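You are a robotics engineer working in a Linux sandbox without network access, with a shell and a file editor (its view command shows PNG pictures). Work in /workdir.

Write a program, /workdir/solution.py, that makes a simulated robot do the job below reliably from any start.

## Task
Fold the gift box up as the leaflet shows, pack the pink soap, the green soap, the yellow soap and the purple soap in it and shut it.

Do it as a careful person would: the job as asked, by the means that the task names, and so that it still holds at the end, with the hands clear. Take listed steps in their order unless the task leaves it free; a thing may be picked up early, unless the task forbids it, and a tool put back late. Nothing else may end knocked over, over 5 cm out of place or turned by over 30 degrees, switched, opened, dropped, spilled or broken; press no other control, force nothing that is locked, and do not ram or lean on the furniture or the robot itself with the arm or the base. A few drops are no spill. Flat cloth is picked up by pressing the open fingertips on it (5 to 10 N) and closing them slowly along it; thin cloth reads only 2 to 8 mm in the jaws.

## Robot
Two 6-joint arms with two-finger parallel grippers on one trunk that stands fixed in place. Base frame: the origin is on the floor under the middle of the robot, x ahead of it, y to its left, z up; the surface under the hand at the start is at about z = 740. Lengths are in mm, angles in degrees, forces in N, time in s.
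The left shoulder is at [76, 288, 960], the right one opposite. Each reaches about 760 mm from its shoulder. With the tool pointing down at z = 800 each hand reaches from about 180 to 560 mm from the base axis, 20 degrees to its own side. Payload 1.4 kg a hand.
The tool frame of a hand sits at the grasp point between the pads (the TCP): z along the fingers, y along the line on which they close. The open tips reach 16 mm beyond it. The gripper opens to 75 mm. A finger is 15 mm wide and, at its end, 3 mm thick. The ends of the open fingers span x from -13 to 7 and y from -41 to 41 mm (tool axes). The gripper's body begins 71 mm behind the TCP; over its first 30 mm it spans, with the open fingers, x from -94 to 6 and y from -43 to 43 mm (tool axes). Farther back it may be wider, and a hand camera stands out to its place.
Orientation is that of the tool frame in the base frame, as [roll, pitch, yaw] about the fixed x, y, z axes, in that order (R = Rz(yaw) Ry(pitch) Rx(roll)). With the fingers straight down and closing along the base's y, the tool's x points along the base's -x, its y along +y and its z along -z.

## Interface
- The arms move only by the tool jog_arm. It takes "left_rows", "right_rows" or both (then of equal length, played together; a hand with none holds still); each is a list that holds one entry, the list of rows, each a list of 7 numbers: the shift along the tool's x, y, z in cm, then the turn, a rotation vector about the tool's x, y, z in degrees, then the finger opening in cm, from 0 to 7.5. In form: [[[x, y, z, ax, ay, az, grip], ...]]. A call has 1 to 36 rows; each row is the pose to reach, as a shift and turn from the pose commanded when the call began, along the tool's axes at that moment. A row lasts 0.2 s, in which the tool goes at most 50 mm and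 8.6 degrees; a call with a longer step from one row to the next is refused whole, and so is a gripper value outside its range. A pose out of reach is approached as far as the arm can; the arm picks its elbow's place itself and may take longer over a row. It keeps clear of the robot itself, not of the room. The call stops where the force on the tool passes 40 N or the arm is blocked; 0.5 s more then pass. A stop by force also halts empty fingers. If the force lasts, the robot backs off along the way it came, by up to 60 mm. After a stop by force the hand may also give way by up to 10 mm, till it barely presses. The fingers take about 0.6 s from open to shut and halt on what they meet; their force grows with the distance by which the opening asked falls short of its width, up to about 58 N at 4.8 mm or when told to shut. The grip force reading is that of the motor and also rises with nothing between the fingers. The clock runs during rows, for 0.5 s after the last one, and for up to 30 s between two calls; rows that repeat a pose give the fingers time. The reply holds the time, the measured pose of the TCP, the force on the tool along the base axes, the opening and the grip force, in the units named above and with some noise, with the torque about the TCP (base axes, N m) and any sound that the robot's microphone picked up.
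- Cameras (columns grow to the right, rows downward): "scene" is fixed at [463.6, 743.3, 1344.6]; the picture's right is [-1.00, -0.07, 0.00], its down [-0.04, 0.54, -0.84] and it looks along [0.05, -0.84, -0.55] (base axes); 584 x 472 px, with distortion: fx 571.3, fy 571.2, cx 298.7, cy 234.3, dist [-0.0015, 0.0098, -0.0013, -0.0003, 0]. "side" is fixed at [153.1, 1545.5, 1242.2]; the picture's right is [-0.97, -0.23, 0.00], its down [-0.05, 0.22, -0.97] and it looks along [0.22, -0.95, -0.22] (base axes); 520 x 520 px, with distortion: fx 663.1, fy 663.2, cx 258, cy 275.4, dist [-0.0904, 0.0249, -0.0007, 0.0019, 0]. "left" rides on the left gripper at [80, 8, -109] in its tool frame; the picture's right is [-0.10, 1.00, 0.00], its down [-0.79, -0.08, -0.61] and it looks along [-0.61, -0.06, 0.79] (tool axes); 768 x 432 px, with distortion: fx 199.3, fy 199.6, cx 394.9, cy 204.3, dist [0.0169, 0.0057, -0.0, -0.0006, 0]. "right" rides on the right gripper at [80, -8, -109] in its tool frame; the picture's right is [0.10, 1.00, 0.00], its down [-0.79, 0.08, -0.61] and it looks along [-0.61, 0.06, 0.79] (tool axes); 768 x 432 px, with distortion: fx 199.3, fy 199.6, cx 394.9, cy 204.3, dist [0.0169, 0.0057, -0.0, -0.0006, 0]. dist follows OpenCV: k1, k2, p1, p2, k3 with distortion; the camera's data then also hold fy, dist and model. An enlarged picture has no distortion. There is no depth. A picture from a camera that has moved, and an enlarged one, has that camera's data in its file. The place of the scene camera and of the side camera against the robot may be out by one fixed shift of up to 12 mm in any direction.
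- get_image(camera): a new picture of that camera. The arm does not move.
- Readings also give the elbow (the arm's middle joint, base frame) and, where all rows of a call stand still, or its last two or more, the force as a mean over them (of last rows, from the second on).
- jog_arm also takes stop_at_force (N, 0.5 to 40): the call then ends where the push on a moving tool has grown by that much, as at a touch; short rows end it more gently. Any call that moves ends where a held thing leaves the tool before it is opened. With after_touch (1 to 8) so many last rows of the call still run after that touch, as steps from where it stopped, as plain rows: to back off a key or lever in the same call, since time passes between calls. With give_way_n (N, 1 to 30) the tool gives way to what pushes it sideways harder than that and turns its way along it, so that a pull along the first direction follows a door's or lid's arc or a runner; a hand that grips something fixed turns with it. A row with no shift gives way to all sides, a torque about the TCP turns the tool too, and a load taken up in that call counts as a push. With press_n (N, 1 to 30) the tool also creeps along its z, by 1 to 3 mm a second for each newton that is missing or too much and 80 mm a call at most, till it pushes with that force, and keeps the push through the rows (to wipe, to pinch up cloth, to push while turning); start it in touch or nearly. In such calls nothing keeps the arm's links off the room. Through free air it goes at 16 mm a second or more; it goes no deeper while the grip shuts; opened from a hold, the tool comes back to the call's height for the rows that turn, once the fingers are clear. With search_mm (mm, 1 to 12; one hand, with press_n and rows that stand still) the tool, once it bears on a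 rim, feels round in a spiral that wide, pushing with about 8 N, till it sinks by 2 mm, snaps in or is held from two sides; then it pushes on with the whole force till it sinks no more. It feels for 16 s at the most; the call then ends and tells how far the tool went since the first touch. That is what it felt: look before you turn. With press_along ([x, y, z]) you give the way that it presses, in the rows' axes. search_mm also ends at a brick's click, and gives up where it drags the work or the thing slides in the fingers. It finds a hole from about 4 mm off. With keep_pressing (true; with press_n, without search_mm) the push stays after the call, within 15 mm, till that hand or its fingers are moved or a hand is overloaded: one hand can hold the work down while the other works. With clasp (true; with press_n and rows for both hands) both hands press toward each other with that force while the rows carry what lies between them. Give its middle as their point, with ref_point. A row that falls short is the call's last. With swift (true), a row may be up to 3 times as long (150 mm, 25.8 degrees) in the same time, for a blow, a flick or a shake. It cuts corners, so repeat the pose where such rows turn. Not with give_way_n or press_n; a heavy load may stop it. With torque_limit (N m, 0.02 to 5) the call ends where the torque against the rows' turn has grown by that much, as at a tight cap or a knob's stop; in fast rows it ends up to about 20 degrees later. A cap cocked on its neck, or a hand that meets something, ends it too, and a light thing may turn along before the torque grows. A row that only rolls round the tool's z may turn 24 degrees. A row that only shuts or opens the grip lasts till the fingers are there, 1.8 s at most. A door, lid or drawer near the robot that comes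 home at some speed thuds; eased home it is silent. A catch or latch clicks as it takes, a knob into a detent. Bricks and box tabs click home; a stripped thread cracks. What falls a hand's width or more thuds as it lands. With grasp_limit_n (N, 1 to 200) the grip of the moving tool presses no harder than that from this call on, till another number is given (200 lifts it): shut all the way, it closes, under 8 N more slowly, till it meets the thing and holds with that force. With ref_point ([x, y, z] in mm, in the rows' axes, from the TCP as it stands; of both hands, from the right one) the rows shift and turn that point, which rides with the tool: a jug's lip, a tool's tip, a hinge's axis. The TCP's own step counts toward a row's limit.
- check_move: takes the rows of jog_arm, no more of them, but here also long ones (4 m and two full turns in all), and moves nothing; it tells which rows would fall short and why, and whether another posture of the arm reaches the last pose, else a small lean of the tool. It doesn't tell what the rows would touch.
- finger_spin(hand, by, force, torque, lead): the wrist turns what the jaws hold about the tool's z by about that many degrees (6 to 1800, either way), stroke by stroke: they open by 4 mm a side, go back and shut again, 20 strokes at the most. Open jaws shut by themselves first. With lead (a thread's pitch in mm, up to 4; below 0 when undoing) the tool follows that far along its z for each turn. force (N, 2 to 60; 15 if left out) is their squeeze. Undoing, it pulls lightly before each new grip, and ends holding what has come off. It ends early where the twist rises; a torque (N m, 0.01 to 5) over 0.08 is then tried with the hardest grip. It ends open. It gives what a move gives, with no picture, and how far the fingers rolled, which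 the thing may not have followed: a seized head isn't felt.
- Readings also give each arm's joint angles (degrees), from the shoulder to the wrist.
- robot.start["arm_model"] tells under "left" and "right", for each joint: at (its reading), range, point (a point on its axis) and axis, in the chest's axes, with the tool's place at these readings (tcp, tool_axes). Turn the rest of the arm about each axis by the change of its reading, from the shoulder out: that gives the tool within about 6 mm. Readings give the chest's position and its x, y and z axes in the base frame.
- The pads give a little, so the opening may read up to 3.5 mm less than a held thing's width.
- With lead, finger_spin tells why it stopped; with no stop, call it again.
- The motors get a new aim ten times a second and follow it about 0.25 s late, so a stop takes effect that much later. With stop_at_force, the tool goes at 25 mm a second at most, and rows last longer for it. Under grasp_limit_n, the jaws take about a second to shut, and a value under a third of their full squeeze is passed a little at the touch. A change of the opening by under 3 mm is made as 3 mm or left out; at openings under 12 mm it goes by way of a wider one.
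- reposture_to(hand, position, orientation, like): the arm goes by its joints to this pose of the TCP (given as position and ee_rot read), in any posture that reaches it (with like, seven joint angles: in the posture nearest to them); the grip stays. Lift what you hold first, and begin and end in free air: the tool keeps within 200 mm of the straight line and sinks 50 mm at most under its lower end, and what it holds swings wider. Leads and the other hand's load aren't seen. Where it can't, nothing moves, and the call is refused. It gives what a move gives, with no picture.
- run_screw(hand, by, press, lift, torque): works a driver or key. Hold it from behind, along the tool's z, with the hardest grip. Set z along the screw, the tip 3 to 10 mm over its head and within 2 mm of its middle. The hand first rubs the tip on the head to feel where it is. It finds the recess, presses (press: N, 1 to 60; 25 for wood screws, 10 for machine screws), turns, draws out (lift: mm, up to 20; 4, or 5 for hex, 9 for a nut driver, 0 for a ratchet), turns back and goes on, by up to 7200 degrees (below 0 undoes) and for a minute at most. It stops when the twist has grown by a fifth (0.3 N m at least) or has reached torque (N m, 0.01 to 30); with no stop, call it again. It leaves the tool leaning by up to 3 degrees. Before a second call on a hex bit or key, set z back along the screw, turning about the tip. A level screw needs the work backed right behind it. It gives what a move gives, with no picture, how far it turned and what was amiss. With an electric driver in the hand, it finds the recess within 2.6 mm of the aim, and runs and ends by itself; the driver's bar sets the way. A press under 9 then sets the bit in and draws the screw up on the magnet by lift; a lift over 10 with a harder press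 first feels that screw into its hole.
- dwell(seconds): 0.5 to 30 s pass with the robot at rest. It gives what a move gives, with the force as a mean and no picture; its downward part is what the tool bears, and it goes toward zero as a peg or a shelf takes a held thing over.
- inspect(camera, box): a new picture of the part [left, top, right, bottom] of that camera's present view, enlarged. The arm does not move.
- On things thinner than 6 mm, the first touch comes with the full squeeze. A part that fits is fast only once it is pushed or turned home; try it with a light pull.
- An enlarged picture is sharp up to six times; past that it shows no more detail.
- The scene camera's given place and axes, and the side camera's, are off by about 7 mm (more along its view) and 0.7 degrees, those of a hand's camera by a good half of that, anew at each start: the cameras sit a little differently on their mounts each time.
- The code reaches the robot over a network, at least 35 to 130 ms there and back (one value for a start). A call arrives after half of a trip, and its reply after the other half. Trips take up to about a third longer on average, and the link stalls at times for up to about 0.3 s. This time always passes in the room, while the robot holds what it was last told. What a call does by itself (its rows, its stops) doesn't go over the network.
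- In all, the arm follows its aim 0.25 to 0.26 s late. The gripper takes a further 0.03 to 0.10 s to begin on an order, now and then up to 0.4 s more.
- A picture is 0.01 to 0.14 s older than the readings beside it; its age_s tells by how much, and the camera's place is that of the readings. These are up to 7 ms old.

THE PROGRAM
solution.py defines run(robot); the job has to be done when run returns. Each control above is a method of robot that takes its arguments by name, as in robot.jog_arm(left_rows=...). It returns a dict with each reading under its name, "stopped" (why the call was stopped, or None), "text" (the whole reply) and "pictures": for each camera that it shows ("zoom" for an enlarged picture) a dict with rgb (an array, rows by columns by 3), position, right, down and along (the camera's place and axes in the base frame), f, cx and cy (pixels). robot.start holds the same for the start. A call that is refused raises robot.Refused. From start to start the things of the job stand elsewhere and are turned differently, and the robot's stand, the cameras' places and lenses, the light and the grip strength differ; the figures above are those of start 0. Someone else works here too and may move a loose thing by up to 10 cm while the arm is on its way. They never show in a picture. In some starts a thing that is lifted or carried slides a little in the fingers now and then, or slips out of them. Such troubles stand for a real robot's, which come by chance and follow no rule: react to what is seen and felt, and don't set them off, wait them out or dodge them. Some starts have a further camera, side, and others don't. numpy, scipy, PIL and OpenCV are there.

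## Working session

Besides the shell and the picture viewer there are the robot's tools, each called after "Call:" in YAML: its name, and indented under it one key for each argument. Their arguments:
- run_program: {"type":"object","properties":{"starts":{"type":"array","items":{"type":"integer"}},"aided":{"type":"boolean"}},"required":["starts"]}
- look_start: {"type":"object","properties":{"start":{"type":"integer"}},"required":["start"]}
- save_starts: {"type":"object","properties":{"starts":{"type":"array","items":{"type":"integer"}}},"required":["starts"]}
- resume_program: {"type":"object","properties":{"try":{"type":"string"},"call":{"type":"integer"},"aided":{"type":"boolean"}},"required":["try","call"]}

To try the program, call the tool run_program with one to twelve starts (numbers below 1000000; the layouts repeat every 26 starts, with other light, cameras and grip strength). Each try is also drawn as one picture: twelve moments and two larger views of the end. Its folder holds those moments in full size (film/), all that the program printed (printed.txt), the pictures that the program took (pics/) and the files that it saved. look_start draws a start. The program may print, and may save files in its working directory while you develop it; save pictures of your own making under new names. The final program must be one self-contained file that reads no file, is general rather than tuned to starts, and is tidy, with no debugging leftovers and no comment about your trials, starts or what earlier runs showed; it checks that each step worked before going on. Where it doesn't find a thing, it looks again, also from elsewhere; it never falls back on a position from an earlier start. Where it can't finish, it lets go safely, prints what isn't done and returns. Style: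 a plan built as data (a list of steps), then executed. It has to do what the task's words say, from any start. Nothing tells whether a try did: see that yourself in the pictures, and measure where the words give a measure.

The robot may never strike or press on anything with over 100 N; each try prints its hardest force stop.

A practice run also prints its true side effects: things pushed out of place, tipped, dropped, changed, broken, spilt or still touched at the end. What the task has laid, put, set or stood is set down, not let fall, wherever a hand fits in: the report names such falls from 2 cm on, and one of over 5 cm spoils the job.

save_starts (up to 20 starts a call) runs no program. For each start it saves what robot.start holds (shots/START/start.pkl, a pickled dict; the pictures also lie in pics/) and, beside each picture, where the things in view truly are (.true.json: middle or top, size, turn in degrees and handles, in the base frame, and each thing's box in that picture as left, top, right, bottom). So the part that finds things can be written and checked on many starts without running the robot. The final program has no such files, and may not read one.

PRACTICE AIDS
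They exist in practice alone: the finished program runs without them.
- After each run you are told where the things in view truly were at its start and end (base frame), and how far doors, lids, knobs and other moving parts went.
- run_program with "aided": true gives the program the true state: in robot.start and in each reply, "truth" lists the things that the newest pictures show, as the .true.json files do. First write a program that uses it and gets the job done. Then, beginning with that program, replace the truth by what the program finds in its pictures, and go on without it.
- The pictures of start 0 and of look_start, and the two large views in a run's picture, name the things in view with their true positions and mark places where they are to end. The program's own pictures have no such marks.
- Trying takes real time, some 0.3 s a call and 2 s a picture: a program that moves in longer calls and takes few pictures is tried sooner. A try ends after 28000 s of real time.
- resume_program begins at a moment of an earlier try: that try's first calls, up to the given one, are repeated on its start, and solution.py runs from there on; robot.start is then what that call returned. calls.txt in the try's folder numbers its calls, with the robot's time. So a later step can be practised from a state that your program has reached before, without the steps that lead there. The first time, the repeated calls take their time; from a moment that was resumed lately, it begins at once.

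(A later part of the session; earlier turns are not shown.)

Call:
run_program:
  starts: [75,89,90,59,91,83]
  aided: true

```text
start 75: the program ran to its end; ended at 1541 s after 1920 calls; force stops 0; side effects: guest soap0 was dropped, not set down; soap was let fall 6 cm into its place; soap was let fall 4 cm into its place; soap was let fall 4 cm into its place; picture: runs/070_start75/film.png
truly, at the start (base frame, mm): gift box middle [475.0, 98.0, 741.0], turned 102.0 degrees; soap middle [557.0, -265.0, 754.0], turned -111.0 degrees; gift box inside top [473.0, 97.0, 743.0], turned 102.0 degrees; soap middle [494.0, -240.0, 754.0], turned -71.0 degrees; soap middle [430.0, -216.0, 754.0], turned -31.0 degrees; soap middle [367.0, -192.0, 754.0], turned 9.0 degrees; soap tray middle [462.0, -228.0, 745.0], turned 69.0 degrees; gift box lid flap middle [238.0, 46.0, 741.0], turned to -0.0 degrees (shut 90.0, open 0.0); gift box lid middle [312.0, 62.0, 741.0], turned to -0.0 degrees (shut 90.0, open 0.0); gift box left lid wing middle [330.0, -36.0, 741.0], turned to 0.0 degrees (shut 90.0, open 0.0); gift box right lid wing middle [288.0, 159.0, 741.0], turned to 0.0 degrees (shut 90.0, open 0.0); gift box back wall middle [391.0, 79.0, 741.0], turned to -0.0 degrees (shut 90.0, open 0.0); gift box left back ear middle [415.0, -28.0, 741.0], turned to 0.0 degrees (shut 90.0, open 0.0); gift box right back ear middle [368.0, 187.0, 741.0], turned to 0.0 degrees (shut 90.0, open 0.0); gift box left side middle [498.0, -11.0, 741.0], turned to -0.0 degrees (shut 90.0, open 0.0); wing nut middle [561.0, -400.0, 758.0], turned 180.0 degrees
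truly, at the end (base frame, mm): gift box middle [437.0, 35.0, 741.0], turned 18.0 degrees; soap middle [405.0, 6.0, 753.0], turned 51.0 degrees; gift box inside top [437.0, 37.0, 743.0], turned 18.0 degrees; soap middle [418.0, 52.0, 753.0], turned 12.0 degrees; soap middle [424.0, 36.0, 773.0], turned 156.0 degrees; soap middle [371.0, 9.0, 762.0], turned 109.0 degrees; washcloth middle [476.0, 517.0, 761.0], its own corners [[522.0, 461.0, 743.0], [434.0, 521.0, 743.0], [405.0, 631.0, 749.0], [601.0, 521.0, 745.0]], 40% lying open; wing nut middle [561.0, -550.0, 758.0], turned 180.0 degrees; wing nut middle [561.0, -500.0, 758.0], turned 180.0 degrees; wing nut middle [561.0, -450.0, 758.0], turned 180.0 degrees; wing nut middle [561.0, -400.0, 758.0], turned 180.0 degrees; soap tray middle [462.0, -228.0, 745.0], turned 69.0 degrees; gift box back wall middle [417.0, 95.0, 766.0], turned to 87.4 degrees (shut 90.0, open 0.0); gift box right back ear middle [475.0, 110.0, 766.0], turned to 89.4 degrees (shut 90.0, open 0.0); gift box left back ear middle [362.0, 72.0, 766.0], turned to 89.4 degrees (shut 90.0, open 0.0)
truly, parts that move: gift box lid flap turns from 90 (shut) to 0 (open) degrees: -0 at the start, -0 to 129 on the way, 86.2 at the end; gift box lid turns from 90 (shut) to 0 (open) degrees: -0 at the start, -0.4 to 93.4 on the way, 93.4 at the end; gift box left lid wing turns from 90 (shut) to 0 (open) degrees: 0 at the start, 0 to 156.6 on the way, 87.8 at the end; gift box right lid wing turns from 90 (shut) to 0 (open) degrees: 0 at the start, 0 to 158.3 on the way, 89.5 at the end; gift box back wall turns from 90 (shut) to 0 (open) degrees: -0 at the start, -0.6 to 90.6 on the way, 87.4 at the end; gift box left back ear turns from 90 (shut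) to 0 (open) degrees: 0 at the start, -8 to 157.4 on the way, 89.4 at the end; gift box right back ear turns from 90 (shut) to 0 (open) degrees: 0 at the start, -4.2 to 160.1 on the way, 89.4 at the end; gift box left side turns from 90 (shut) to 0 (open) degrees: -0 at the start, -0 to 138.4 on the way, 89.6 at the end

start 89: the program ran to its end; ended at 1482 s after 1164 calls; force stops 0; side effects: guest soap0 was dropped, not set down; soap was let fall 5 cm into its place; soap was let fall 3 cm into its place; soap was let fall 4 cm into its place; picture: runs/070_start89/film.png
truly, at the start (base frame, mm): gift box middle [577.0, 180.0, 741.0], turned 41.0 degrees; soap middle [505.0, -68.0, 754.0], turned 5.0 degrees; gift box inside top [576.0, 181.0, 743.0], turned 41.0 degrees; soap middle [511.0, -136.0, 754.0], turned 45.0 degrees; soap middle [517.0, -204.0, 754.0], turned 85.0 degrees; soap middle [523.0, -272.0, 754.0], turned 125.0 degrees; gift box left back ear middle [437.0, 171.0, 741.0], turned to 0.0 degrees (shut 90.0, open 0.0); gift box left lid wing middle [390.0, 241.0, 741.0], turned to 0.0 degrees (shut 90.0, open 0.0); gift box left side middle [493.0, 107.0, 741.0], turned to -0.0 degrees (shut 90.0, open 0.0); gift box left front ear middle [551.0, 41.0, 741.0], turned to -0.0 degrees (shut 90.0, open 0.0); gift box back wall middle [520.0, 244.0, 741.0], turned to -0.0 degrees (shut 90.0, open 0.0); gift box lid middle [467.0, 305.0, 741.0], turned to -0.0 degrees (shut 90.0, open 0.0); gift box lid flap middle [417.0, 362.0, 741.0], turned to 0.0 degrees (shut 90.0, open 0.0); gift box front wall middle [633.0, 115.0, 741.0], turned to -0.0 degrees (shut 90.0, open 0.0); soap tray middle [514.0, -170.0,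 745.0], turned -175.0 degrees; gift box wall top middle [651.0, 94.0, 741.0], turned to -0.0 degrees (shut 90.0, open 0.0)
truly, at the end (base frame, mm): gift box middle [429.0, 75.0, 741.0], turned -6.0 degrees; soap middle [390.0, 62.0, 753.0], turned 154.0 degrees; gift box inside top [429.0, 76.0, 743.0], turned -6.0 degrees; soap middle [417.0, 98.0, 753.0], turned -166.0 degrees; soap middle [386.0, 79.0, 773.0], turned -111.0 degrees; soap middle [411.0, 107.0, 773.0], turned -50.0 degrees; gift box lid flap middle [452.0, 288.0, 820.0], turned to 56.9 degrees (shut 90.0, open 0.0); gift box left lid wing middle [365.0, 237.0, 798.0], turned to 93.5 degrees (shut 90.0, open 0.0); washcloth middle [576.0, 567.0, 761.0], its own corners [[622.0, 511.0, 743.0], [534.0, 571.0, 743.0], [505.0, 681.0, 749.0], [701.0, 571.0, 745.0]], 40% lying open; wing nut middle [661.0, -450.0, 758.0], turned 180.0 degrees; wing nut middle [661.0, -500.0, 758.0], turned 180.0 degrees; wing nut middle [661.0, -400.0, 758.0], turned 180.0 degrees; gift box lid middle [446.0, 232.0, 780.0], turned to -0.4 degrees (shut 90.0, open 0.0); wing nut middle [661.0, -350.0, 758.0], turned 180.0 degrees; soap tray middle [514.0, -170.0, 745.0], turned -175.0 degrees; gift box right lid wing middle [527.0, 220.0, 798.0], turned to 89.8 degrees (shut 90.0, open 0.0)
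truly, parts that move: gift box left back ear turns from 90 (shut) to 0 (open) degrees: 0 at the start, -6.3 to 156.4 on the way, 89.6 at the end; gift box left lid wing turns from 90 (shut) to 0 (open) degrees: 0 at the start, 0 to 164.1 on the way, 93.5 at the end; gift box left side turns from 90 (shut) to 0 (open) degrees: -0 at the start, -0 to 137.6 on the way, 90.4 at the end; gift box left front ear turns from 90 (shut) to 0 (open) degrees: -0 at the start, -6.3 to 141.1 on the way, 89.6 at the end; gift box back wall turns from 90 (shut) to 0 (open) degrees: -0 at the start, -2 to 90.5 on the way, 21.9 at the end; gift box lid turns from 90 (shut) to 0 (open) degrees: -0 at the start, -1.5 to 8.7 on the way, -0.4 at the end; gift box lid flap turns from 90 (shut) to 0 (open) degrees: 0 at the start, 0 to 102.3 on the way, 56.9 at the end; gift box front wall turns from 90 (shut) to 0 (open) degrees: -0 at the start, -0.6 to 90.6 on the way, 89.4 at the end
Stopped: it did not work to pack the purple soap. Not done: pack the purple soap, shut the lid

start 90: the program ran to its end; ended at 1459 s after 1074 calls; force stops 0; side effects: guest soap0 was dropped, not set down; guest soap2 was dropped, not set down; soap was let fall 6 cm into its place; soap was let fall 8 cm into its place; picture: runs/070_start90/film.png
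truly, at the start (base frame, mm): gift box middle [432.0, 240.0, 741.0], turned -13.0 degrees; soap middle [272.0, -136.0, 754.0], turned 118.0 degrees; gift box inside top [432.0, 242.0, 743.0], turned -13.0 degrees; soap middle [332.0, -104.0, 754.0], turned 158.0 degrees; soap middle [392.0, -71.0, 754.0], turned -162.0 degrees; soap middle [452.0, -39.0, 754.0], turned -122.0 degrees; soap tray middle [362.0, -88.0, 745.0], turned -62.0 degrees; gift box left front ear middle [305.0, 179.0, 741.0], turned to -0.0 degrees (shut 90.0, open 0.0); gift box left side middle [324.0, 264.0, 741.0], turned to -0.0 degrees (shut 90.0, open 0.0); gift box front wall middle [413.0, 156.0, 741.0], turned to -0.0 degrees (shut 90.0, open 0.0); gift box wall top middle [407.0, 130.0, 741.0], turned to -0.0 degrees (shut 90.0, open 0.0); gift box inner wall middle [401.0, 103.0, 741.0], turned to -0.0 degrees (shut 90.0, open 0.0); gift box left back ear middle [343.0, 348.0, 741.0], turned to 0.0 degrees (shut 90.0, open 0.0); gift box back wall middle [451.0, 324.0, 741.0], turned to -0.0 degrees (shut 90.0, open 0.0); gift box right front ear middle [520.0, 130.0, 741.0], turned to -0.0 degrees (shut 90.0, open 0.0); gift box right side middle [540.0, 216.0, 741.0], turned to -0.0 degrees (shut 90.0, open 0.0)
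truly, at the end (base frame, mm): gift box middle [384.0, 106.0, 741.0], turned 4.0 degrees; soap middle [345.0, 88.0, 753.0], turned 159.0 degrees; gift box inside top [383.0, 108.0, 743.0], turned 4.0 degrees; soap middle [364.0, 127.0, 753.0], turned -91.0 degrees; soap middle [400.0, 87.0, 753.0], turned -130.0 degrees; soap middle [422.0, 136.0, 753.0], turned -22.0 degrees; wing nut middle [511.0, -400.0, 758.0], turned -180.0 degrees; wing nut middle [511.0, -350.0, 758.0], turned -180.0 degrees; washcloth middle [425.0, 667.0, 761.0], its own corners [[471.0, 611.0, 743.0], [384.0, 671.0, 743.0], [355.0, 782.0, 749.0], [550.0, 672.0, 745.0]], 40% lying open; wing nut middle [511.0, -300.0, 758.0], turned -180.0 degrees; wing nut middle [511.0, -250.0, 758.0], turned -180.0 degrees; long wall middle [659.0, -400.0, 773.0], turned -180.0 degrees; long wall middle [659.0, -350.0, 773.0], turned -180.0 degrees; parts holder middle [629.0, -325.0, 750.0], turned -90.0 degrees; short wall middle [659.0, -300.0, 773.0], turned -180.0 degrees; gift box back wall middle [379.0, 169.0, 766.0], turned to 87.5 degrees (shut 90.0, open 0.0)
truly, parts that move: gift box left front ear turns from 90 (shut) to 0 (open) degrees: -0 at the start, -6.5 to 144.3 on the way, 89.6 at the end; gift box left side turns from 90 (shut) to 0 (open) degrees: -0 at the start, -0 to 137.7 on the way, 89.3 at the end; gift box front wall turns from 90 (shut) to 0 (open) degrees: -0 at the start, -0.7 to 90.6 on the way, 89.4 at the end; gift box wall top turns from 90 (shut) to 0 (open) degrees: -0 at the start, -0.3 to 92.4 on the way, 89 at the end; gift box inner wall turns from 90 (shut) to 0 (open) degrees: -0 at the start, -0 to 115.7 on the way, 90.1 at the end; gift box left back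 ear turns from 90 (shut) to 0 (open) degrees: 0 at the start, -6.5 to 155.7 on the way, 89.5 at the end; gift box back wall turns from 90 (shut) to 0 (open) degrees: -0 at the start, -1.7 to 90.5 on the way, 87.5 at the end; gift box right front ear turns from 90 (shut) to 0 (open) degrees: -0 at the start, -10.8 to 145.2 on the way, 89.6 at the end

start 59: the program ran to its end; ended at 1517 s after 1743 calls; force stops 0; side effects: guest soap0 was dropped, not set down; guest soap2 was dropped, not set down; guest soap3 was dropped, not set down; soap was let fall 6 cm into its place; soap was let fall 5 cm into its place; soap was let fall 6 cm into its place; picture: runs/070_start59/film.png
truly, at the start (base frame, mm): gift box middle [490.0, 179.0, 741.0], turned -90.0 degrees; soap middle [404.0, -28.0, 754.0], turned -24.0 degrees; gift box inside top [491.0, 179.0, 743.0], turned -90.0 degrees; soap middle [376.0, -90.0, 754.0], turned 16.0 degrees; soap middle [348.0, -152.0, 754.0], turned 56.0 degrees; soap middle [320.0, -214.0, 754.0], turned 96.0 degrees; gift box right front ear middle [402.0, 69.0, 741.0], turned to -0.0 degrees (shut 90.0, open 0.0); gift box inner wall middle [350.0, 179.0, 741.0], turned to -0.0 degrees (shut 90.0, open 0.0); gift box wall top middle [377.0, 179.0, 741.0], turned to -0.0 degrees (shut 90.0, open 0.0); gift box front wall middle [404.0, 179.0, 741.0], turned to -0.0 degrees (shut 90.0, open 0.0); gift box right side middle [490.0, 68.0, 741.0], turned to -0.0 degrees (shut 90.0, open 0.0); soap tray middle [362.0, -121.0, 745.0], turned 156.0 degrees; gift box left front ear middle [402.0, 290.0, 741.0], turned to -0.0 degrees (shut 90.0, open 0.0); gift box right back ear middle [575.0, 69.0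, 741.0], turned to 0.0 degrees (shut 90.0, open 0.0); gift box left side middle [490.0, 290.0, 741.0], turned to -0.0 degrees (shut 90.0, open 0.0); gift box back wall middle [575.0, 179.0, 741.0], turned to -0.0 degrees (shut 90.0, open 0.0)
truly, at the end (base frame, mm): gift box middle [365.0, 155.0, 741.0], turned 0.0 degrees; soap middle [323.0, 139.0, 753.0], turned -32.0 degrees; gift box inside top [365.0, 156.0, 743.0], turned 0.0 degrees; soap middle [348.0, 176.0, 753.0], turned 136.0 degrees; soap middle [299.0, 190.0, 753.0], turned -157.0 degrees; soap middle [364.0, 128.0, 762.0], turned -120.0 degrees; gift box lid flap middle [364.0, 329.0, 872.0], turned to 54.8 degrees (shut 90.0, open 0.0); gift box lid middle [364.0, 292.0, 814.0], turned to 0.6 degrees (shut 90.0, open 0.0); gift box left lid wing middle [282.0, 281.0, 828.0], turned to 91.3 degrees (shut 90.0, open 0.0); gift box right lid wing middle [445.0, 282.0, 828.0], turned to 92.3 degrees (shut 90.0, open 0.0); gift box back wall middle [364.0, 234.0, 758.0], turned to 43.3 degrees (shut 90.0, open 0.0); gift box left back ear middle [305.0, 214.0, 765.0], turned to 87.1 degrees (shut 90.0, open 0.0); gift box right back ear middle [424.0, 211.0, 765.0], turned to 94.5 degrees (shut 90.0, open 0.0); wing nut middle [561.0, -450.0, 758.0], turned 180.0 degrees; washcloth middle [476.0, 617.0, 761.0], its own corners [[522.0, 561.0, 743.0], [434.0, 621.0, 743.0], [405.0, 731.0, 749.0], [601.0, 621.0, 745.0]], 40% lying open; wing nut middle [561.0, -400.0, 758.0], turned 180.0 degrees
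truly, parts that move: gift box right front ear turns from 90 (shut) to 0 (open) degrees: -0 at the start, -7.5 to 141.5 on the way, 89.6 at the end; gift box inner wall turns from 90 (shut) to 0 (open) degrees: -0 at the start, -0 to 111.7 on the way, 89.5 at the end; gift box wall top turns from 90 (shut) to 0 (open) degrees: -0 at the start, -0.3 to 92.7 on the way, 89.7 at the end; gift box front wall turns from 90 (shut) to 0 (open) degrees: -0 at the start, -0.3 to 90.6 on the way, 89.4 at the end; gift box right side turns from 90 (shut) to 0 (open) degrees: -0 at the start, -0 to 138.1 on the way, 90.1 at the end; gift box left front ear turns from 90 (shut) to 0 (open) degrees: -0 at the start, -6.7 to 141.5 on the way, 89.6 at the end; gift box right back ear turns from 90 (shut) to 0 (open) degrees: 0 at the start, -7.5 to 162.5 on the way, 94.5 at the end; gift box left side turns from 90 (shut) to 0 (open) degrees: -0 at the start, -0 to 137.7 on the way, 90.6 at the end
Stopped: the purple soap is nowhere to be seen. Not done: pack the purple soap, shut the lid

start 91: the program ran to its end; ended at 1668 s after 1403 calls; force stops 2, the hardest at 40 N; side effects: guest soap2 was dropped, not set down; guest soap3 was dropped, not set down; soap was let fall 6 cm into its place; soap was let fall 6 cm into its place; picture: runs/070_start91/film.png
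truly, at the start (base frame, mm): gift box middle [454.0, 32.0, 741.0], turned 5.0 degrees; soap middle [698.0, -162.0, 754.0], turned -67.0 degrees; gift box inside top [454.0, 34.0, 743.0], turned 5.0 degrees; soap middle [636.0, -189.0, 754.0], turned -27.0 degrees; soap middle [573.0, -215.0, 754.0], turned 13.0 degrees; soap middle [510.0, -242.0, 754.0], turned 53.0 degrees; gift box left back ear middle [337.0, 108.0, 741.0], turned to 0.0 degrees (shut 90.0, open 0.0); gift box left side middle [344.0, 23.0, 741.0], turned to -0.0 degrees (shut 90.0, open 0.0); gift box left lid wing middle [340.0, 192.0, 741.0], turned to 0.0 degrees (shut 90.0, open 0.0); gift box back wall middle [447.0, 118.0, 741.0], turned to -0.0 degrees (shut 90.0, open 0.0); gift box left front ear middle [352.0, -64.0, 741.0], turned to -0.0 degrees (shut 90.0, open 0.0); gift box lid middle [440.0, 198.0, 741.0], turned to -0.0 degrees (shut 90.0, open 0.0); gift box front wall middle [462.0, -53.0, 741.0], turned to -0.0 degrees (shut 90.0, open 0.0); gift box lid flap middle [433.0, 274.0, 741.0], turned to 0.0 degrees (shut 90.0, open 0.0); gift box wall top middle [464.0, -80.0, 741.0], turned to -0.0 degrees (shut 90.0, open 0.0); gift box right back ear middle [557.0, 127.0, 741.0], turned to 0.0 degrees (shut 90.0, open 0.0)
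truly, at the end (base frame, mm): gift box middle [419.0, 111.0, 741.0], turned 162.0 degrees; soap middle [463.0, 111.0, 753.0], turned 155.0 degrees; gift box inside top [418.0, 109.0, 743.0], turned 162.0 degrees; soap middle [424.0, 80.0, 753.0], turned 67.0 degrees; soap middle [409.0, 131.0, 753.0], turned -135.0 degrees; soap middle [387.0, 86.0, 762.0], turned -126.0 degrees; wing nut middle [561.0, -450.0, 758.0], turned 180.0 degrees; wing nut middle [561.0, -400.0, 758.0], turned 180.0 degrees; wing nut middle [561.0, -500.0, 758.0], turned 180.0 degrees; wing nut middle [561.0, -350.0, 758.0], turned 180.0 degrees; gift box right front ear middle [382.0, 184.0, 766.0], turned to 89.6 degrees (shut 90.0, open 0.0); washcloth middle [476.0, 567.0, 761.0], its own corners [[522.0, 511.0, 743.0], [434.0, 571.0, 743.0], [405.0, 681.0, 749.0], [601.0, 571.0, 745.0]], 40% lying open; gift box right side middle [336.0, 137.0, 766.0], turned to 89.6 degrees (shut 90.0, open 0.0); gift box right lid wing middle [340.0, 131.0, 770.0], turned to 92.3 degrees (shut 90.0, open 0.0); gift box wall top middle [436.0, 167.0, 790.0], turned to 90.2 degrees (shut 90.0, open 0.0); gift box front wall middle [437.0, 170.0, 766.0], turned to 89.4 degrees (shut 90.0, open 0.0)
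truly, parts that move: gift box left back ear turns from 90 (shut) to 0 (open) degrees: 0 at the start, -1.4 to 154.2 on the way, 89.4 at the end; gift box left side turns from 90 (shut) to 0 (open) degrees: -0 at the start, -0 to 135 on the way, 89.4 at the end; gift box left lid wing turns from 90 (shut) to 0 (open) degrees: 0 at the start, 0 to 161.3 on the way, 91.9 at the end; gift box back wall turns from 90 (shut) to 0 (open) degrees: -0 at the start, -0.7 to 90.6 on the way, 87.5 at the end; gift box left front ear turns from 90 (shut) to 0 (open) degrees: -0 at the start, -1.4 to 146.1 on the way, 89.6 at the end; gift box lid turns from 90 (shut) to 0 (open) degrees: -0 at the start, -0.1 to 94.7 on the way, 94.6 at the end; gift box front wall turns from 90 (shut) to 0 (open) degrees: -0 at the start, -0.1 to 90.6 on the way, 89.4 at the end; gift box lid flap turns from 90 (shut) to 0 (open) degrees: 0 at the start, 0 to 119.5 on the way, 85 at the end

start 83: the program ran to its end; ended at 1615 s after 1289 calls; force stops 1, the hardest at 44 N; side effects: guest soap2 was dropped, not set down; soap was let fall 8 cm into its place; soap was let fall 4 cm into its place; picture: runs/070_start83/film.png
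truly, at the start (base frame, mm): gift box middle [440.0, 179.0, 741.0], turned -9.0 degrees; soap middle [283.0, -105.0, 754.0], turned 69.0 degrees; gift box inside top [441.0, 180.0, 743.0], turned -9.0 degrees; soap middle [347.0, -129.0, 754.0], turned 109.0 degrees; soap middle [410.0, -153.0, 754.0], turned 149.0 degrees; soap middle [474.0, -177.0, 754.0], turned -171.0 degrees; soap tray middle [378.0, -141.0, 745.0], turned -111.0 degrees; gift box left front ear middle [317.0, 111.0, 741.0], turned to -0.0 degrees (shut 90.0, open 0.0); gift box left side middle [331.0, 197.0, 741.0], turned to -0.0 degrees (shut 90.0, open 0.0); gift box inner wall middle [417.0, 41.0, 741.0], turned to -0.0 degrees (shut 90.0, open 0.0); gift box wall top middle [422.0, 67.0, 741.0], turned to -0.0 degrees (shut 90.0, open 0.0); gift box front wall middle [426.0, 94.0, 741.0], turned to -0.0 degrees (shut 90.0, open 0.0); wing nut middle [511.0, -350.0, 758.0], turned 180.0 degrees; wing nut middle [511.0, -400.0, 758.0], turned 180.0 degrees; gift box left back ear middle [345.0, 281.0, 741.0], turned to 0.0 degrees (shut 90.0, open 0.0); wing nut middle [511.0, -450.0, 758.0], turned 180.0 degrees
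truly, at the end (base frame, mm): gift box middle [393.0, 127.0, 741.0], turned 9.0 degrees; soap middle [355.0, 102.0, 753.0], turned 9.0 degrees; gift box inside top [393.0, 129.0, 743.0], turned 9.0 degrees; soap middle [372.0, 147.0, 753.0], turned -106.0 degrees; soap middle [413.0, 113.0, 753.0], turned -174.0 degrees; soap middle [353.0, 88.0, 773.0], turned -9.0 degrees; gift box lid flap middle [356.0, 352.0, 797.0], turned to 45.7 degrees (shut 90.0, open 0.0); wing nut middle [511.0, -450.0, 758.0], turned 180.0 degrees; wing nut middle [511.0, -400.0, 758.0], turned 180.0 degrees; wing nut middle [511.0, -500.0, 758.0], turned 180.0 degrees; washcloth middle [426.0, 565.0, 758.0], its own corners [[472.0, 511.0, 743.0], [384.0, 571.0, 743.0], [355.0, 682.0, 749.0], [563.0, 556.0, 745.0]], 43% lying open; gift box right lid wing middle [447.0, 300.0, 785.0], turned to 92.1 degrees (shut 90.0, open 0.0); wing nut middle [511.0, -350.0, 758.0], turned 180.0 degrees; gift box lid middle [367.0, 288.0, 767.0], turned to -1.6 degrees (shut 90.0, open 0.0); gift box left lid wing middle [287.0, 274.0, 785.0], turned to 93.7 degrees (shut 90.0, open 0.0); gift box back wall middle [379.0, 211.0, 748.0], turned to 15.0 degrees (shut 90.0, open 0.0)
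truly, parts that move: gift box left front ear turns from 90 (shut) to 0 (open) degrees: -0 at the start, -2.2 to 144.6 on the way, 89.6 at the end; gift box left side turns from 90 (shut) to 0 (open) degrees: -0 at the start, -0 to 135.4 on the way, 89.4 at the end; gift box inner wall turns from 90 (shut) to 0 (open) degrees: -0 at the start, -0 to 111.4 on the way, 87.2 at the end; gift box wall top turns from 90 (shut) to 0 (open) degrees: -0 at the start, -0.3 to 93.5 on the way, 92 at the end; gift box front wall turns from 90 (shut) to 0 (open) degrees: -0 at the start, -0.2 to 90.6 on the way, 89.4 at the end; gift box left back ear turns from 90 (shut) to 0 (open) degrees: 0 at the start, -2.1 to 153.4 on the way, 87.9 at the end; gift box left lid wing turns from 90 (shut) to 0 (open) degrees: 0 at the start, 0 to 165 on the way, 93.7 at the end; gift box lid turns from 90 (shut) to 0 (open) degrees: -0 at the start, -2.9 to 8.4 on the way, -1.6 at the end
```

```bash
cd /workdir && cat src/i_packing.py src/e_soaps.py src/z_plan.py && python3 tmp/sum.py 070
```

```text
# ---------------------------------------------------------------- the packing

SPOTS = np.mgrid[-49:50:3, -23:29:3].reshape(2, -1).T.astype(float)  # clear of the wings and the flap

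# Points on the outside of two fingers that release a soap, from their end.
FINGERS = np.array([(x, side * (RELEASING / 2 + np.interp(back, [0, 30, 75], [2.5, 8, 25])), -back)
                    for back in range(0, 64, 3) for side in (-1, 1)
                    for x in np.linspace(-6 - 0.85 * back, 6, 4)])


@dataclass(frozen=True)
class Pack(Step):
    """Fetch a soap and set it down in the box, on the free spot nearest to its slot."""
    colour: str
    slot: tuple
    in_turn = True

    def __str__(self):
        return f'pack the {self.colour} soap'

    def done(self, work):
        """A soap that has fallen in, or lies near a wall, is laid anew if fingers fit round it."""
        if self.colour not in work.packed:
            return False
        well_in = (abs(work.packed[self.colour] - [0, 3]) < [57, 31]).all()
        return well_in and self.colour in work.laid or work.setbacks[self] > 3 or not self.taking(work)

    def prepare(self, work):
        if self.colour not in work.soaps:
            work.find_soap(self.colour)

    def arm(self, work):
        return min(work.arms, key=lambda arm: norm(arm.base - work.soaps[self.colour]))

    def others(self, places):
        return [place for colour, place in places.items() if colour != self.colour]

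    def room(self, work, axes, spots):
        """How well fingers round a soap at each spot in the box keep off the walls and the other soaps."""
        points = FINGERS @ axes.T + UP * (CARD + 5)
        inside, low = (spots[:, None] + points[points[:, 2] < height, :2]
                       for height in (RIM + 3, CARD + SOAP_HEIGHT + 2))
        gaps = [([83, 50] - abs(inside - [0, 2])).min((1, 2))]
        gaps += [norm(low - place).min(1) - SOAP_RADIUS - 3 for place in self.others(work.packed)]
        return np.min(gaps, axis=0)

    def taking(self, work):
        """The best aim at which open fingers stand round the soap, or None."""
        arm, top, spot = self.arm(work), work.soaps[self.colour], work.packed.get(self.colour)
        things = [(*(other - UP * SOAP_HEIGHT / 2), SOAP_RADIUS) for other in self.others(work.soaps)]
        things = np.vstack([np.pad(work.box.points(), ((0, 0), (0, 1))), *things])
        best, best_value = None, -np.inf
        for closing, tilt in itertools.product(range(0, 360, 10), range(-42, 1, 3)):
            aim = Aim(top - UP * (SOAP_HEIGHT - 7), leaning(0, 0, closing, tilt),
                      TAKING if spot is None else RELEASING + 4)
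            spare = min(arm.spare(aim), arm.spare(above(aim, 30)))
            if spare > 0:
                balls = arm.balls(aim)
                high = balls[balls[:, 2] - balls[:, 3] > TABLE + 60]
                if spot is None:
                    room = apart(balls, things) + 6
                else:
                    room = self.room(work, placement(work.box.pose)[1].T @ aim.axes, spot[None])[0] + 4
                    room = min(room, apart(high, things))
                room = min(room, work.table.clearance(high[:, :3], high[:, 3]).min())
                value = min(spare, room, GOOD) - 0.2 * abs(tilt + 20) + 0.1 * (spare + min(room, 20))
                if room > 0 and value > best_value:
                    best, best_value = aim, value
        return best

    def options(self, work):
        taking = self.taking(work)
        if not taking:
            return []
        held = np.degrees(np.arccos(-taking.axes[2, 2]))
        turns = [(leaning(0, 0, closing, -tilt), abs(tilt - held)) for closing in range(0, 360, 15)
                 for tilt in (28, 20, 12, 4) if abs(tilt - held) < 24]
        rooms = np.minimum([self.room(work, axes, SPOTS) for axes, _ in turns], 0)
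        for place in self.others(work.packed):
            rooms = np.minimum(rooms, norm(SPOTS - place) - 2 * SOAP_RADIUS - 6)
        best = (np.sort(rooms, axis=0)[-6:].mean(0) - 0.1 * norm(SPOTS - self.slot)).argmax()
        ways = []
        for (axes, askew), room in zip(turns, rooms[:, best]):
            aim = Aim(vec(*SPOTS[best], CARD + 5), axes, HOLDING)
            if room > -5:
                ways.append(Way(0.15 * askew - 2 * room, [above(aim, 62), aim.but(gap=RELEASING)],
                                (aim,), self.arm(work)))
        return [(ways,)]

    def fetch(self, work, hand):
        arm = hand.arm
        for attempt in range(4):
            work.find_soap(self.colour)
            expected, aim = work.soaps[self.colour], self.taking(work)
            if not aim or self.arm(work) is not arm:
                raise Setback(f'the {self.colour} soap is out of reach')
            work.travel(arm, arm.lifted(aim, 75))
            seen = self.colour in work.spot_soaps(expected, 55)
            shift = work.soaps[self.colour] - expected
            if norm(shift) < 12 and (seen or attempt):
                aim = aim.shifted(shift)
                work.move({arm: [above(aim, 24)]})
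                work.settle(arm)
                work.move({arm: [aim]})
                dev.soap('round', work, arm, self.colour)  #D
                work.laid.discard(self.colour)
                return work.take_up(arm, aim.but(gap=HOLDING))
        raise Setback(f'the {self.colour} soap does not stay where it is')

    def act(self, work, hand):
        aim, = hand.placed(hand.way.detail)
        work.set_down(hand.arm, aim, leeway=15)
        dev.soap('set', work, hand.arm, self.colour)  #D
        work.soaps[self.colour] = vec(*aim.point[:2], SOAP_TOP)
        work.laid.add(self.colour)

    def check(self, work):
        work.look()
        work.find_soap(self.colour)


# ---------------------------------------------------------------- seeing the soaps

SOAP_RADIUS, SOAP_HEIGHT = 19.0, 20.0
SOAP_TOP = TABLE + SOAP_HEIGHT + 3.5  # lying on the tray or in the box
HOLDING, RELEASING, TAKING = 25.0, 48.0, 58.0  # finger openings for a soap
HUES = {'pink': 352, 'green': 153, 'yellow': 44, 'purple': 273}


def square(middle, reach, step):
    """A level grid of points round a place, at the height of the soaps' tops."""
    x, y = np.mgrid[-reach:reach + 1:step, -reach:reach + 1:step]
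    return np.dstack([x + middle[0], y + middle[1], np.full(x.shape, SOAP_TOP)])


def ring_mean(image, radius, width, waves=0):
    """The mean of an image on a ring round each point, weighted by so many waves along it."""
    x, y = np.mgrid[-22:23, -22:23]
    ring = np.exp(-((np.hypot(x, y) - radius) / width) ** 2 / 2)
    return signal.fftconvolve(image, ring / ring.sum() * np.exp(-1j * waves * np.arctan2(y, x)), 'same')


def soaps_in(view, middle, reach):
    """The soaps that a view shows round a place, known by their round tops and their flowers."""
    points = square(middle, reach, 1)
    rgb = sample(view.rgb, view.pixels(points))
    shades = np.log(rgb + 25)
    white = shades.min(2)
    spread = ring_mean(white ** 2, 9.5, 1.5) - ring_mean(white, 9.5, 1.5) ** 2
    flower = 2 * abs(ring_mean(white, 9.5, 1.5, 5)) ** 2 / (spread.real + 0.002)
    along_x, along_y = np.gradient(shades, axis=(0, 1))
    slopes = ((along_x + 1j * along_y) ** 2).sum(2)
    score = flower + ring_mean(slopes / (abs(slopes) + 0.001), SOAP_RADIUS - 0.5, 0.8, 2).real
    peaks = np.argwhere((score > 0.75) & (score == ndimage.maximum_filter(score, 41)))
    found = {}
    for peak in sorted(map(tuple, peaks), key=score.__getitem__):
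        rim = abs(norm(points - points[peak]) - 16) < 1
        hue, saturation, _ = cv2.cvtColor(np.median(rgb[rim], 0)[None, None], cv2.COLOR_RGB2HSV)[0, 0]
        colour = min(HUES, key=lambda name: abs(wrapped(HUES[name] - hue)))
        dev.peak(points[peak], score[peak], flower[peak], hue, saturation)  #D
        if saturation > 0.2 and abs(wrapped(HUES[colour] - hue)) < 28:
            found[colour] = points[peak]
    return found


# ---------------------------------------------------------------- the plan

# The stages come in this order; the steps within one stage may come in any.
PLAN = [
    [Pinch(name, along=0, length=48.2, squeeze=13.5, over=142, rest=74)
     for name in ('left side', 'right side')],
    [Ear(name, over=152, rest=75) for name in ('left front ear', 'right front ear')]
    + [Ear(name, over=165, rest=75) for name in ('left back ear', 'right back ear')],
    [FrontWall()],
    [Roll(), Lock()],
    [Pinch(name, along=180, length=40.3, squeeze=12, over=162, rest=86)
     for name in ('left wing', 'right wing')],
    [Pinch('flap', along=0, length=40.3, squeeze=16.5, over=100, rest=45)],
    [Ear(name, over=160, rest=86) for name in ('left back ear', 'right back ear')],
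    [BackWall()],
    [Pack('pink', (-40, -17)), Pack('green', (-16, 23)), Pack('yellow', (16, -17)), Pack('purple', (40, 23))],
    [Shut()],
]
MOST_SETBACKS = 6


def attempt(work, step, choice):
    """Bring the hands up to the box, make sure that it still lies so, and do the step."""
    planned = work.box
    hands = [Hand(work, arm, way) for arm, way in choice]
    work.park(*(work.arms if len(hands) == 2 else [work.other(hands[0].arm)]))
    step.fetch(work, *hands)
    [dev.log('  way', hand.arm.name, [d for d in hand.way.detail if np.isscalar(d)], 'cost', float(hand.way.cost), 'rating', rating(work, hand.arm, hand.way, work.box.pose[None])) for hand in hands]  #D
    goals = {hand.arm: hand.way.aims[0].placed(*hand.frame) for hand in hands}
    for arm in work.lower_first(goals):
        if arm in goals:
            work.travel(arm, goals[arm])
    if not work.look(moving_on=False) or work.box.distance(planned) > 20:
        raise Setback('the box is not where it was')
    hands = [Hand(work, arm, way) for arm, way in choice]
    for hand in hands:
        hand.follow(hand.way.aims[0])
        work.settle(hand.arm)
    step.act(work, *hands)
    work.tries[step] += 1
    if len(hands) == 2:
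        work.park(*work.arms)
    step.check(work)


def next_move(work, steps, later):
    """One of the steps and how to do it, or else a slide toward a place where one can be done."""
    if steps[0].in_turn:
        steps, later = steps[:1], steps[1:] + later
    for step in steps:
        step.prepare(work)
        least = DOABLE + 2 * min(work.setbacks[step], 2)
        if choice := best_ways(work, step, work.box.pose, least):
            return step, choice
    for step in later:
        step.prepare(work)
    turning = max(work.box.angles['left side'], work.box.angles['right side']) > 55
    for least in (GOOD, FAIR, DOABLE + 0.3):
        if leg := first_leg(work, steps, later, Slide(turning), least):
            arm, way, poses = leg
            return Slide(turning, poses), [(arm, way)]
    for step in steps:
        if choice := best_ways(work, step, work.box.pose, 0.5):
            return step, choice
    raise Setback('there is no good place for the box')


def complete(work, stage, next_stage=()):
    """Work at a stage until the pictures show all its steps done."""
    for _ in range(15 * len(stage)):
        steps = [step for step in stage if not step.done(work)]
        if not steps:
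            return
        step = steps[0]
        if work.tries[step] >= step.most_tries or work.setbacks[step] >= MOST_SETBACKS:
            break
        try:
            step, choice = next_move(work, steps, list(next_stage))
            dev.step(work, step)  #D
            attempt(work, step, choice)
        except Setback as setback:
            dev.log('SETBACK', setback)  #D
            work.setbacks[step if step in stage else steps[0]] += 1
            work.withdraw()
            step.check(work)
    raise Stuck(f'it did not work to {step}')


def run(robot):
    dev.take(robot.start.get('truth'))  #D
    work, left = Workplace(robot), list(PLAN)
    try:
        work.get_ready()
        while left:
            dev.mark(work, len(PLAN) - len(left))  #D
            complete(work, *left[:2])
            left.pop(0)
    except Exception as trouble:
        import traceback; dev.log('STUCK', trouble, traceback.format_exc())  #D
        undone = [str(step) for stage in left for step in stage if not (work.box and step.done(work))]
        print(f'Stopped: {trouble}. Not done:', ', '.join(dict.fromkeys(undone)))
    work.withdraw()
## 070_start59 Stopped: the purple soap is nowhere to be seen. Not done: pack the purple soap, shut the lid
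  repeats: {'fold the left side up': 4, 'slide to': 7, 'fold the right side up': 4, 'fold the right back ear in': 2, 'pack the pink soap': 2, 'pack the purple soap': 2} unsure 1 clicks 2
    pack the pink soap | 1127 SETBACK dropped on purpose
    pack the yellow soap | 1243 SETBACK dropped on purpose
    pack the purple soap | 1273 TEXT stopped in row 5 (right hand): the held thing left the tool; the commanded pose is now the measured one
    pack the purple soap | 1273 SETBACK the arm stopped (stopped in row 5 (right hand): the held thing left the tool; the commanded pose is now the measured one)
    pack the purple soap | 1312 SETBACK dropped on purpose
    pack the purple soap | 1508 STUCK the purple soap is nowhere to be seen Traceback (most recent call last):
  end front=89 top=90 inner=90 back=43 s+=90 s-=91 fe+=90 fe-=90 be+=94 be-=87 w+=92 w-=91 lid=1 flap=55
## 070_start75 
  repeats: {'slide to': 5, 'fold the right side up': 4, 'fold the left side up': 4, 'fold the left wing up': 4, 'fold the right wing up': 4, 'pack the pink soap': 2, 'pack the yellow soap': 2, 'pack the purple soap': 2} unsure 2 clicks 2
    roll the front wall ov |  646 TEXT stopped in row 10 (right hand): the held thing left the tool; the commanded pose is now the measured one
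    pack the pink soap | 1108 SETBACK dropped on purpose
    pack the yellow soap | 1230 SETBACK dropped on purpose
    pack the purple soap | 1271 SETBACK dropped on purpose
    pack the purple soap | 1383 SETBACK the purple soap is out of reach
    pack the yellow soap | 1475 SETBACK the yellow soap is out of reach
  end front=89 top=92 inner=87 back=87 s+=90 s-=90 fe+=90 fe-=90 be+=89 be-=89 w+=90 w-=88 lid=93 flap=86
## 070_start83 
  repeats: {'fold the left side up': 4, 'slide to': 7, 'fold the right side up': 4, 'pack the pink soap': 2, 'pack the yellow soap': 2, 'shut the lid': 4} unsure 5 clicks 2
    roll the front wall ov |  714 TEXT stopped in row 10 (left hand): the held thing left the tool; the commanded pose is now the measured one
    pack the pink soap | 1087 SETBACK dropped on purpose
    pack the yellow soap | 1284 SETBACK dropped on purpose
    pack the purple soap | 1378 SETBACK dropped on purpose
    shut the lid | 1405 SETBACK the box is not where it was
    shut the lid | 1436 SETBACK the box is not where it was
    shut the lid | 1546 TEXT stopped in row 6 (left hand): the force on the tool passed its limit at 44 N (the readings are from after the stop); the commanded pose is n
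    shut the lid | 1546 SETBACK the arm stopped (stopped in row 6 (left hand): the force on the tool passed its limit at 44 N (the readings are from after the stop); the
    shut the lid | 1577 SETBACK the box is not where it was
    shut the lid | 1610 TEXT left hand out of reach, approached as far as the arm can: row 2 (row 2: the arm would meet the robot's body; short by 17.0 mm and 0.0 degree
  end front=89 top=92 inner=87 back=15 s+=89 s-=89 fe+=90 fe-=90 be+=92 be-=88 w+=92 w-=94 lid=-2 flap=46
## 070_start89 Stopped: it did not work to pack the purple soap. Not done: pack the purple soap, shut the lid
  repeats: {'slide to': 11, 'fold the left side up': 4, 'fold the right side up': 4, 'pack the pink soap': 2, 'pack the purple soap': 6} unsure 0 clicks 2
    pack the pink soap | 1181 SETBACK dropped on purpose
    pack the yellow soap | 1294 SETBACK dropped on purpose
    pack the purple soap | 1339 SETBACK dropped on purpose
    pack the purple soap | 1368 SETBACK there is no soap between the fingers
    pack the purple soap | 1395 SETBACK there is no soap between the fingers
    pack the purple soap | 1423 SETBACK there is no soap between the fingers
    pack the purple soap | 1447 SETBACK there is no soap between the fingers
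    pack the purple soap | 1473 SETBACK there is no soap between the fingers
    pack the purple soap | 1481 STUCK it did not work to pack the purple soap Traceback (most recent call last):
  end front=89 top=91 inner=88 back=22 s+=90 s-=90 fe+=90 fe-=90 be+=90 be-=90 w+=90 w-=94 lid=-0 flap=57
## 070_start90 
  repeats: {'fold the left side up': 4, 'slide to': 6, 'fold the right side up': 4, 'fold the left wing up': 4, 'pack the pink soap': 2, 'pack the yellow soap': 2, 'pack the purple soap': 2} unsure 1 clicks 2
    roll the front wall ov |  750 TEXT stopped in row 10 (right hand): the held thing left the tool; the commanded pose is now the measured one
    pack the pink soap | 1170 SETBACK dropped on purpose
    pack the yellow soap | 1284 SETBACK dropped on purpose
    pack the purple soap | 1360 SETBACK dropped on purpose
  end front=89 top=89 inner=90 back=88 s+=89 s-=89 fe+=90 fe-=90 be+=90 be-=90 w+=92 w-=92 lid=94 flap=85
## 070_start91 
  repeats: {'slide to': 6, 'fold the left side up': 5, 'fold the right side up': 4, 'fold the left wing up': 4, 'fold the right wing up': 4, 'fold the flap up': 5, 'pack the pink soap': 3, 'pack the yellow soap': 2} unsure 1 clicks 2
    roll the front wall ov |  743 TEXT stopped in row 10 (left hand): the held thing left the tool; the commanded pose is now the measured one
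    fold the flap up | 1029 TEXT right hand out of reach, approached as far as the arm can: row 2 (row 2: the arm would meet the robot's body; short by 4.0 mm and 1.0 degree
    fold the flap up | 1029 SETBACK the arm stopped (out of reach)
    fold the flap up | 1045 TEXT stopped in row 23 (right hand): the force on the tool passed its limit at 40 N (the readings are from after the stop); the commanded pose is
    fold the flap up | 1045 SETBACK the arm stopped (stopped in row 23 (right hand): the force on the tool passed its limit at 40 N (the readings are from after the stop); t
    pack the pink soap | 1228 TEXT stopped in row 2 (right hand): the force on the tool passed its limit at 40 N (the readings are from after the stop); the commanded pose is 
    pack the pink soap | 1228 SETBACK the arm stopped (stopped in row 2 (right hand): the force on the tool passed its limit at 40 N (the readings are from after the stop); th
    pack the pink soap | 1266 SETBACK dropped on purpose
    pack the yellow soap | 1406 SETBACK dropped on purpose
    pack the purple soap | 1494 SETBACK dropped on purpose
  end front=89 top=90 inner=89 back=88 s+=90 s-=89 fe+=90 fe-=90 be+=89 be-=89 w+=92 w-=92 lid=95 flap=85
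```

View /workdir/runs/070_start89/film.png

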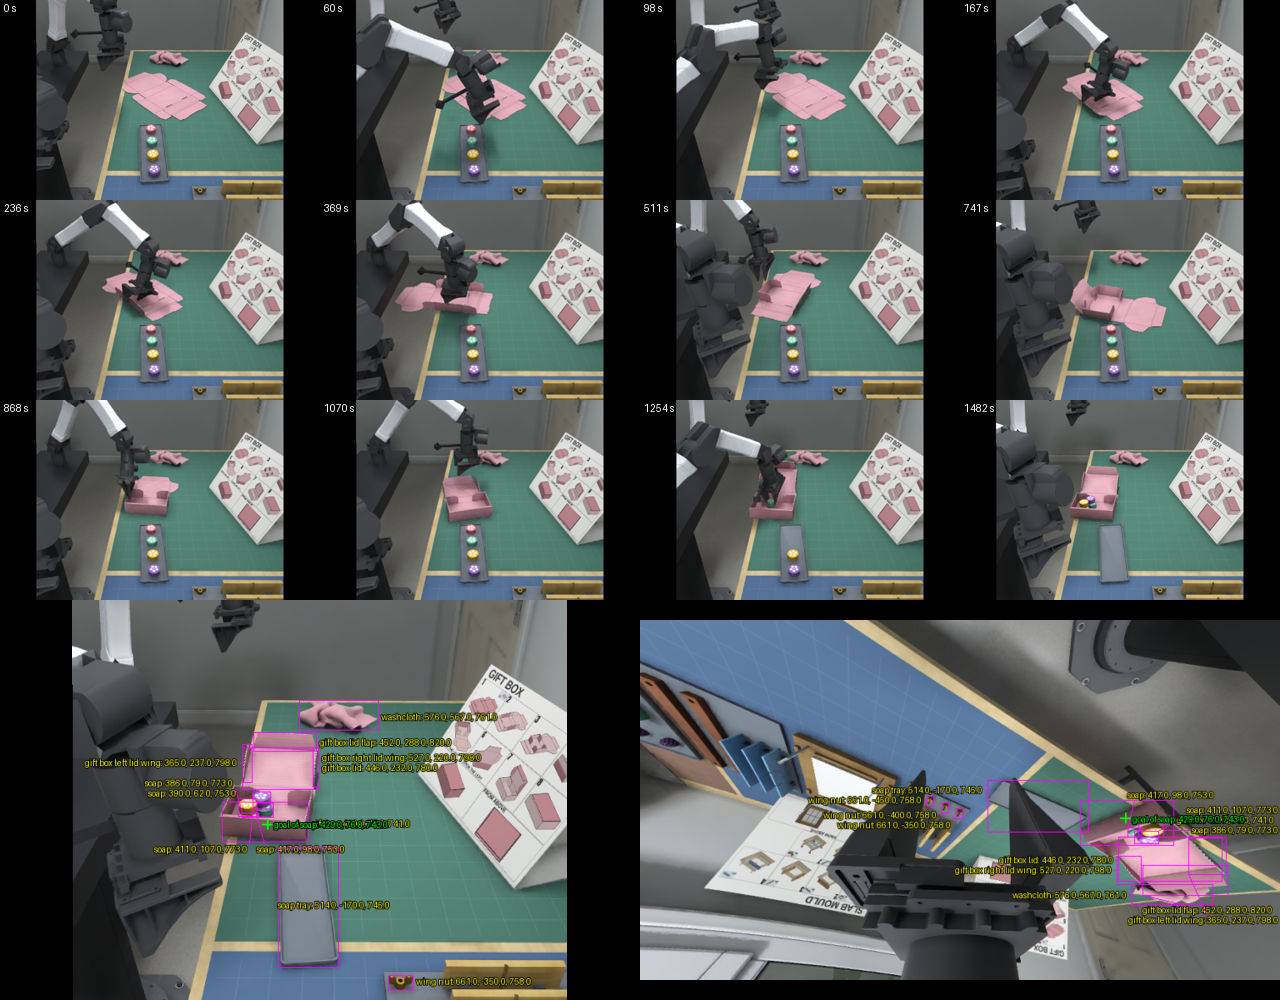

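```bash
cd /workdir && awk '$1>=1370' runs/070_start83/log.txt | cut -c1-330 | head -90
```

```text
1371     settled right 2 [0.8 2.6 4. ]
1378 DROP purple [-57.8 -30.5  72.9] [array([-43., -20.,  13.,   0.]), array([-18.,  23.,  13.,   0.]), array([ 16., -18.,  13.,   0.]), array([-52., -33.,  33.,   0.])]
1378 SETBACK dropped on purpose
1386   look [556, 557, 558] 755 0.63 [] [343.7 133.9 358.6]  err [-0.3 -3.1 -0.4] w+:92 lid:-0 flap:55
1386     spotted pu [-51.   1.]
1394 MARK 9 front=89 top=102 inner=80 back=36 lid=11 flap=83 s+=89 s-=91 fe+=77 fe-=79 be+=91 be-=90 w+=113 w-=91
1394 == shut the lid [343.7 133.9 358.6] real 2516
1394   way right [90, 0] cost 0.0 rating [12.]
1394   way left [90, 0] cost 0.0 rating [7.8]
1405   UNSURE [581, 582, 583] 498 0.50 [] [343.7 133.9 358.6]  err [-0.3 -3.1 -0.4] top:92 inner:87 fe+:90 fe-:90 w+:92 lid:-3 flap:52
1405 SETBACK the box is not where it was
1424   look [584, 585, 586] 729 0.64 [252] [344.  133.9 358.6] back=31 lid=8 flap=65 err [-0.  -3.1 -0.4] back:27 w+:92 w-:94 lid:-2 flap:50
1424 == shut the lid [344.  133.9 358.6] real 2591
1424   way right [90, -10] cost 2.0 rating [12.]
1424   way left [90, 0] cost 0.0 rating [7.6]
1436   UNSURE [587, 588, 589] 496 0.54 [] [344.  133.9 358.6]  err [-0.  -3.1 -0.4] top:92 inner:87 fe+:90 fe-:90 w+:92 w-:94 lid:-3 flap:50
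1436 SETBACK the box is not where it was
1456   UNSURE [590, 591, 592] 780 0.49 [241] [344.  133.9 358.6] back=31 lid=8 flap=65 err [-0.  -4.1 -0.4] back:23 w+:92 w-:94 lid:-2 flap:48
1464   look [593, 594, 595] 871 0.58 [132] [345.4 134.  358.8] back=36 lid=9 flap=64 err [ 1.4 -4.  -0.2] top:92 back:23 w+:92 w-:94 lid:-2 flap:48
1464   route to [365.4 134.  368.8] holds 1 suits 1.0 of 403 refused 4
1464 == slide to [365. 134. 369.] [345.4 134.  358.8] real 2681
1464   way left ['right side', 0, 0, True] cost -0.0 rating [12.]
1473   look [596, 597, 598] 758 0.62 [] [345.3 134.9 358.8]  err [ 1.3 -3.1 -0.2] top:92 inner:87 fe+:90 fe-:90 w+:92
1477     settled left 1 [0.2 0.1 1.2]
1486   look [599, 600, 601] 906 0.70 [] [369.7 132.7 368.4]  err [ 1.7 -2.3 -0.6] top:92 inner:87 fe+:90 fe-:90 w+:92
1486   route to [389.7  92.7 368.4] holds 1 suits 1.0 of 357 refused 0
1486 == slide to [390.  93. 368.] [369.7 132.7 368.4] real 2716
1496   way right ['left side', 0, 0, True] cost -0.0 rating [12.]
1501   look [602, 603, 604] 629 0.62 [] [368.7 132.6 368.4]  err [ 0.7 -2.4 -0.6] top:92 fe-:90 flap:48
1507     settled right 2 [ 0.  -0.7 -0.7]
1518   look [605, 606, 607] 566 0.63 [] [384.   91.3 368.4]  err [-1.  -3.7 -0.6] top:92 inner:87 back:24 fe+:90 fe-:90 be-:88
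1518 == shut the lid [384.   91.3 368.4] real 2758
1525   way right [90, -30] cost 6.0 rating [9.9]
1525   way left [90, 0] cost 0.0 rating [12.]
1534   look [608, 609, 610] 423 0.63 [] [385.4  91.1 368.6]  err [ 0.4 -3.9 -0.4] top:92 inner:87 fe+:90 fe-:90 w+:92 lid:-3 flap:48
1538     settled right 1 [-0.1  0.3  0.2]
1542     settled left 2 [ 2.9  3.1 17. ]
1546     TEXT stopped in row 6 (left hand): the force on the tool passed its limit at 44 N (the readings are from after the stop); the commanded pose is now the measured one
1546 SETBACK the arm stopped (stopped in row 6 (left hand): the force on the tool passed its limit at 44 N (the readings are from after the stop); the commanded pose is now the measured one)
1565   look [611, 612, 613] 791 0.55 [292] [385.8  92.2 368.9] back=33 lid=11 flap=64 err [ 0.8 -3.8 -0.1] back:19 be-:88 w+:92 lid:-2 flap:47
1565 == shut the lid [385.8  92.2 368.9] real 2882
1565   way right [90, -30] cost 6.0 rating [9.9]
1565   way left [90, 0] cost 0.0 rating [12.]
1577   look [614, 615, 616] 380 0.68 [] [385.5  73.2 367.9]  err [-1.5 -3.8 -0.1] top:92 inner:87 fe+:90 fe-:90 w+:92 lid:-2 flap:46
1577 SETBACK the box is not where it was
1597   UNSURE [617, 618, 619] 707 0.53 [106] [385.5  73.2 367.9] back=23 lid=5 flap=64 err [-1.5 -3.8 -0.1] back:13 be-:88 w+:92 lid:-2 flap:46
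1605   look [620, 621, 622] 786 0.75 [31] [387.3  76.2 367.8] back=98 lid=81 flap=83 err [ 0.3 -0.8 -0.2] top:92 inner:87 back:13 fe+:90 fe-:90
1610     TEXT left hand out of reach, approached as far as the arm can: row 2 (row 2: the arm would meet the robot's body; short by 17.0 mm and 0.0 degrees)
```

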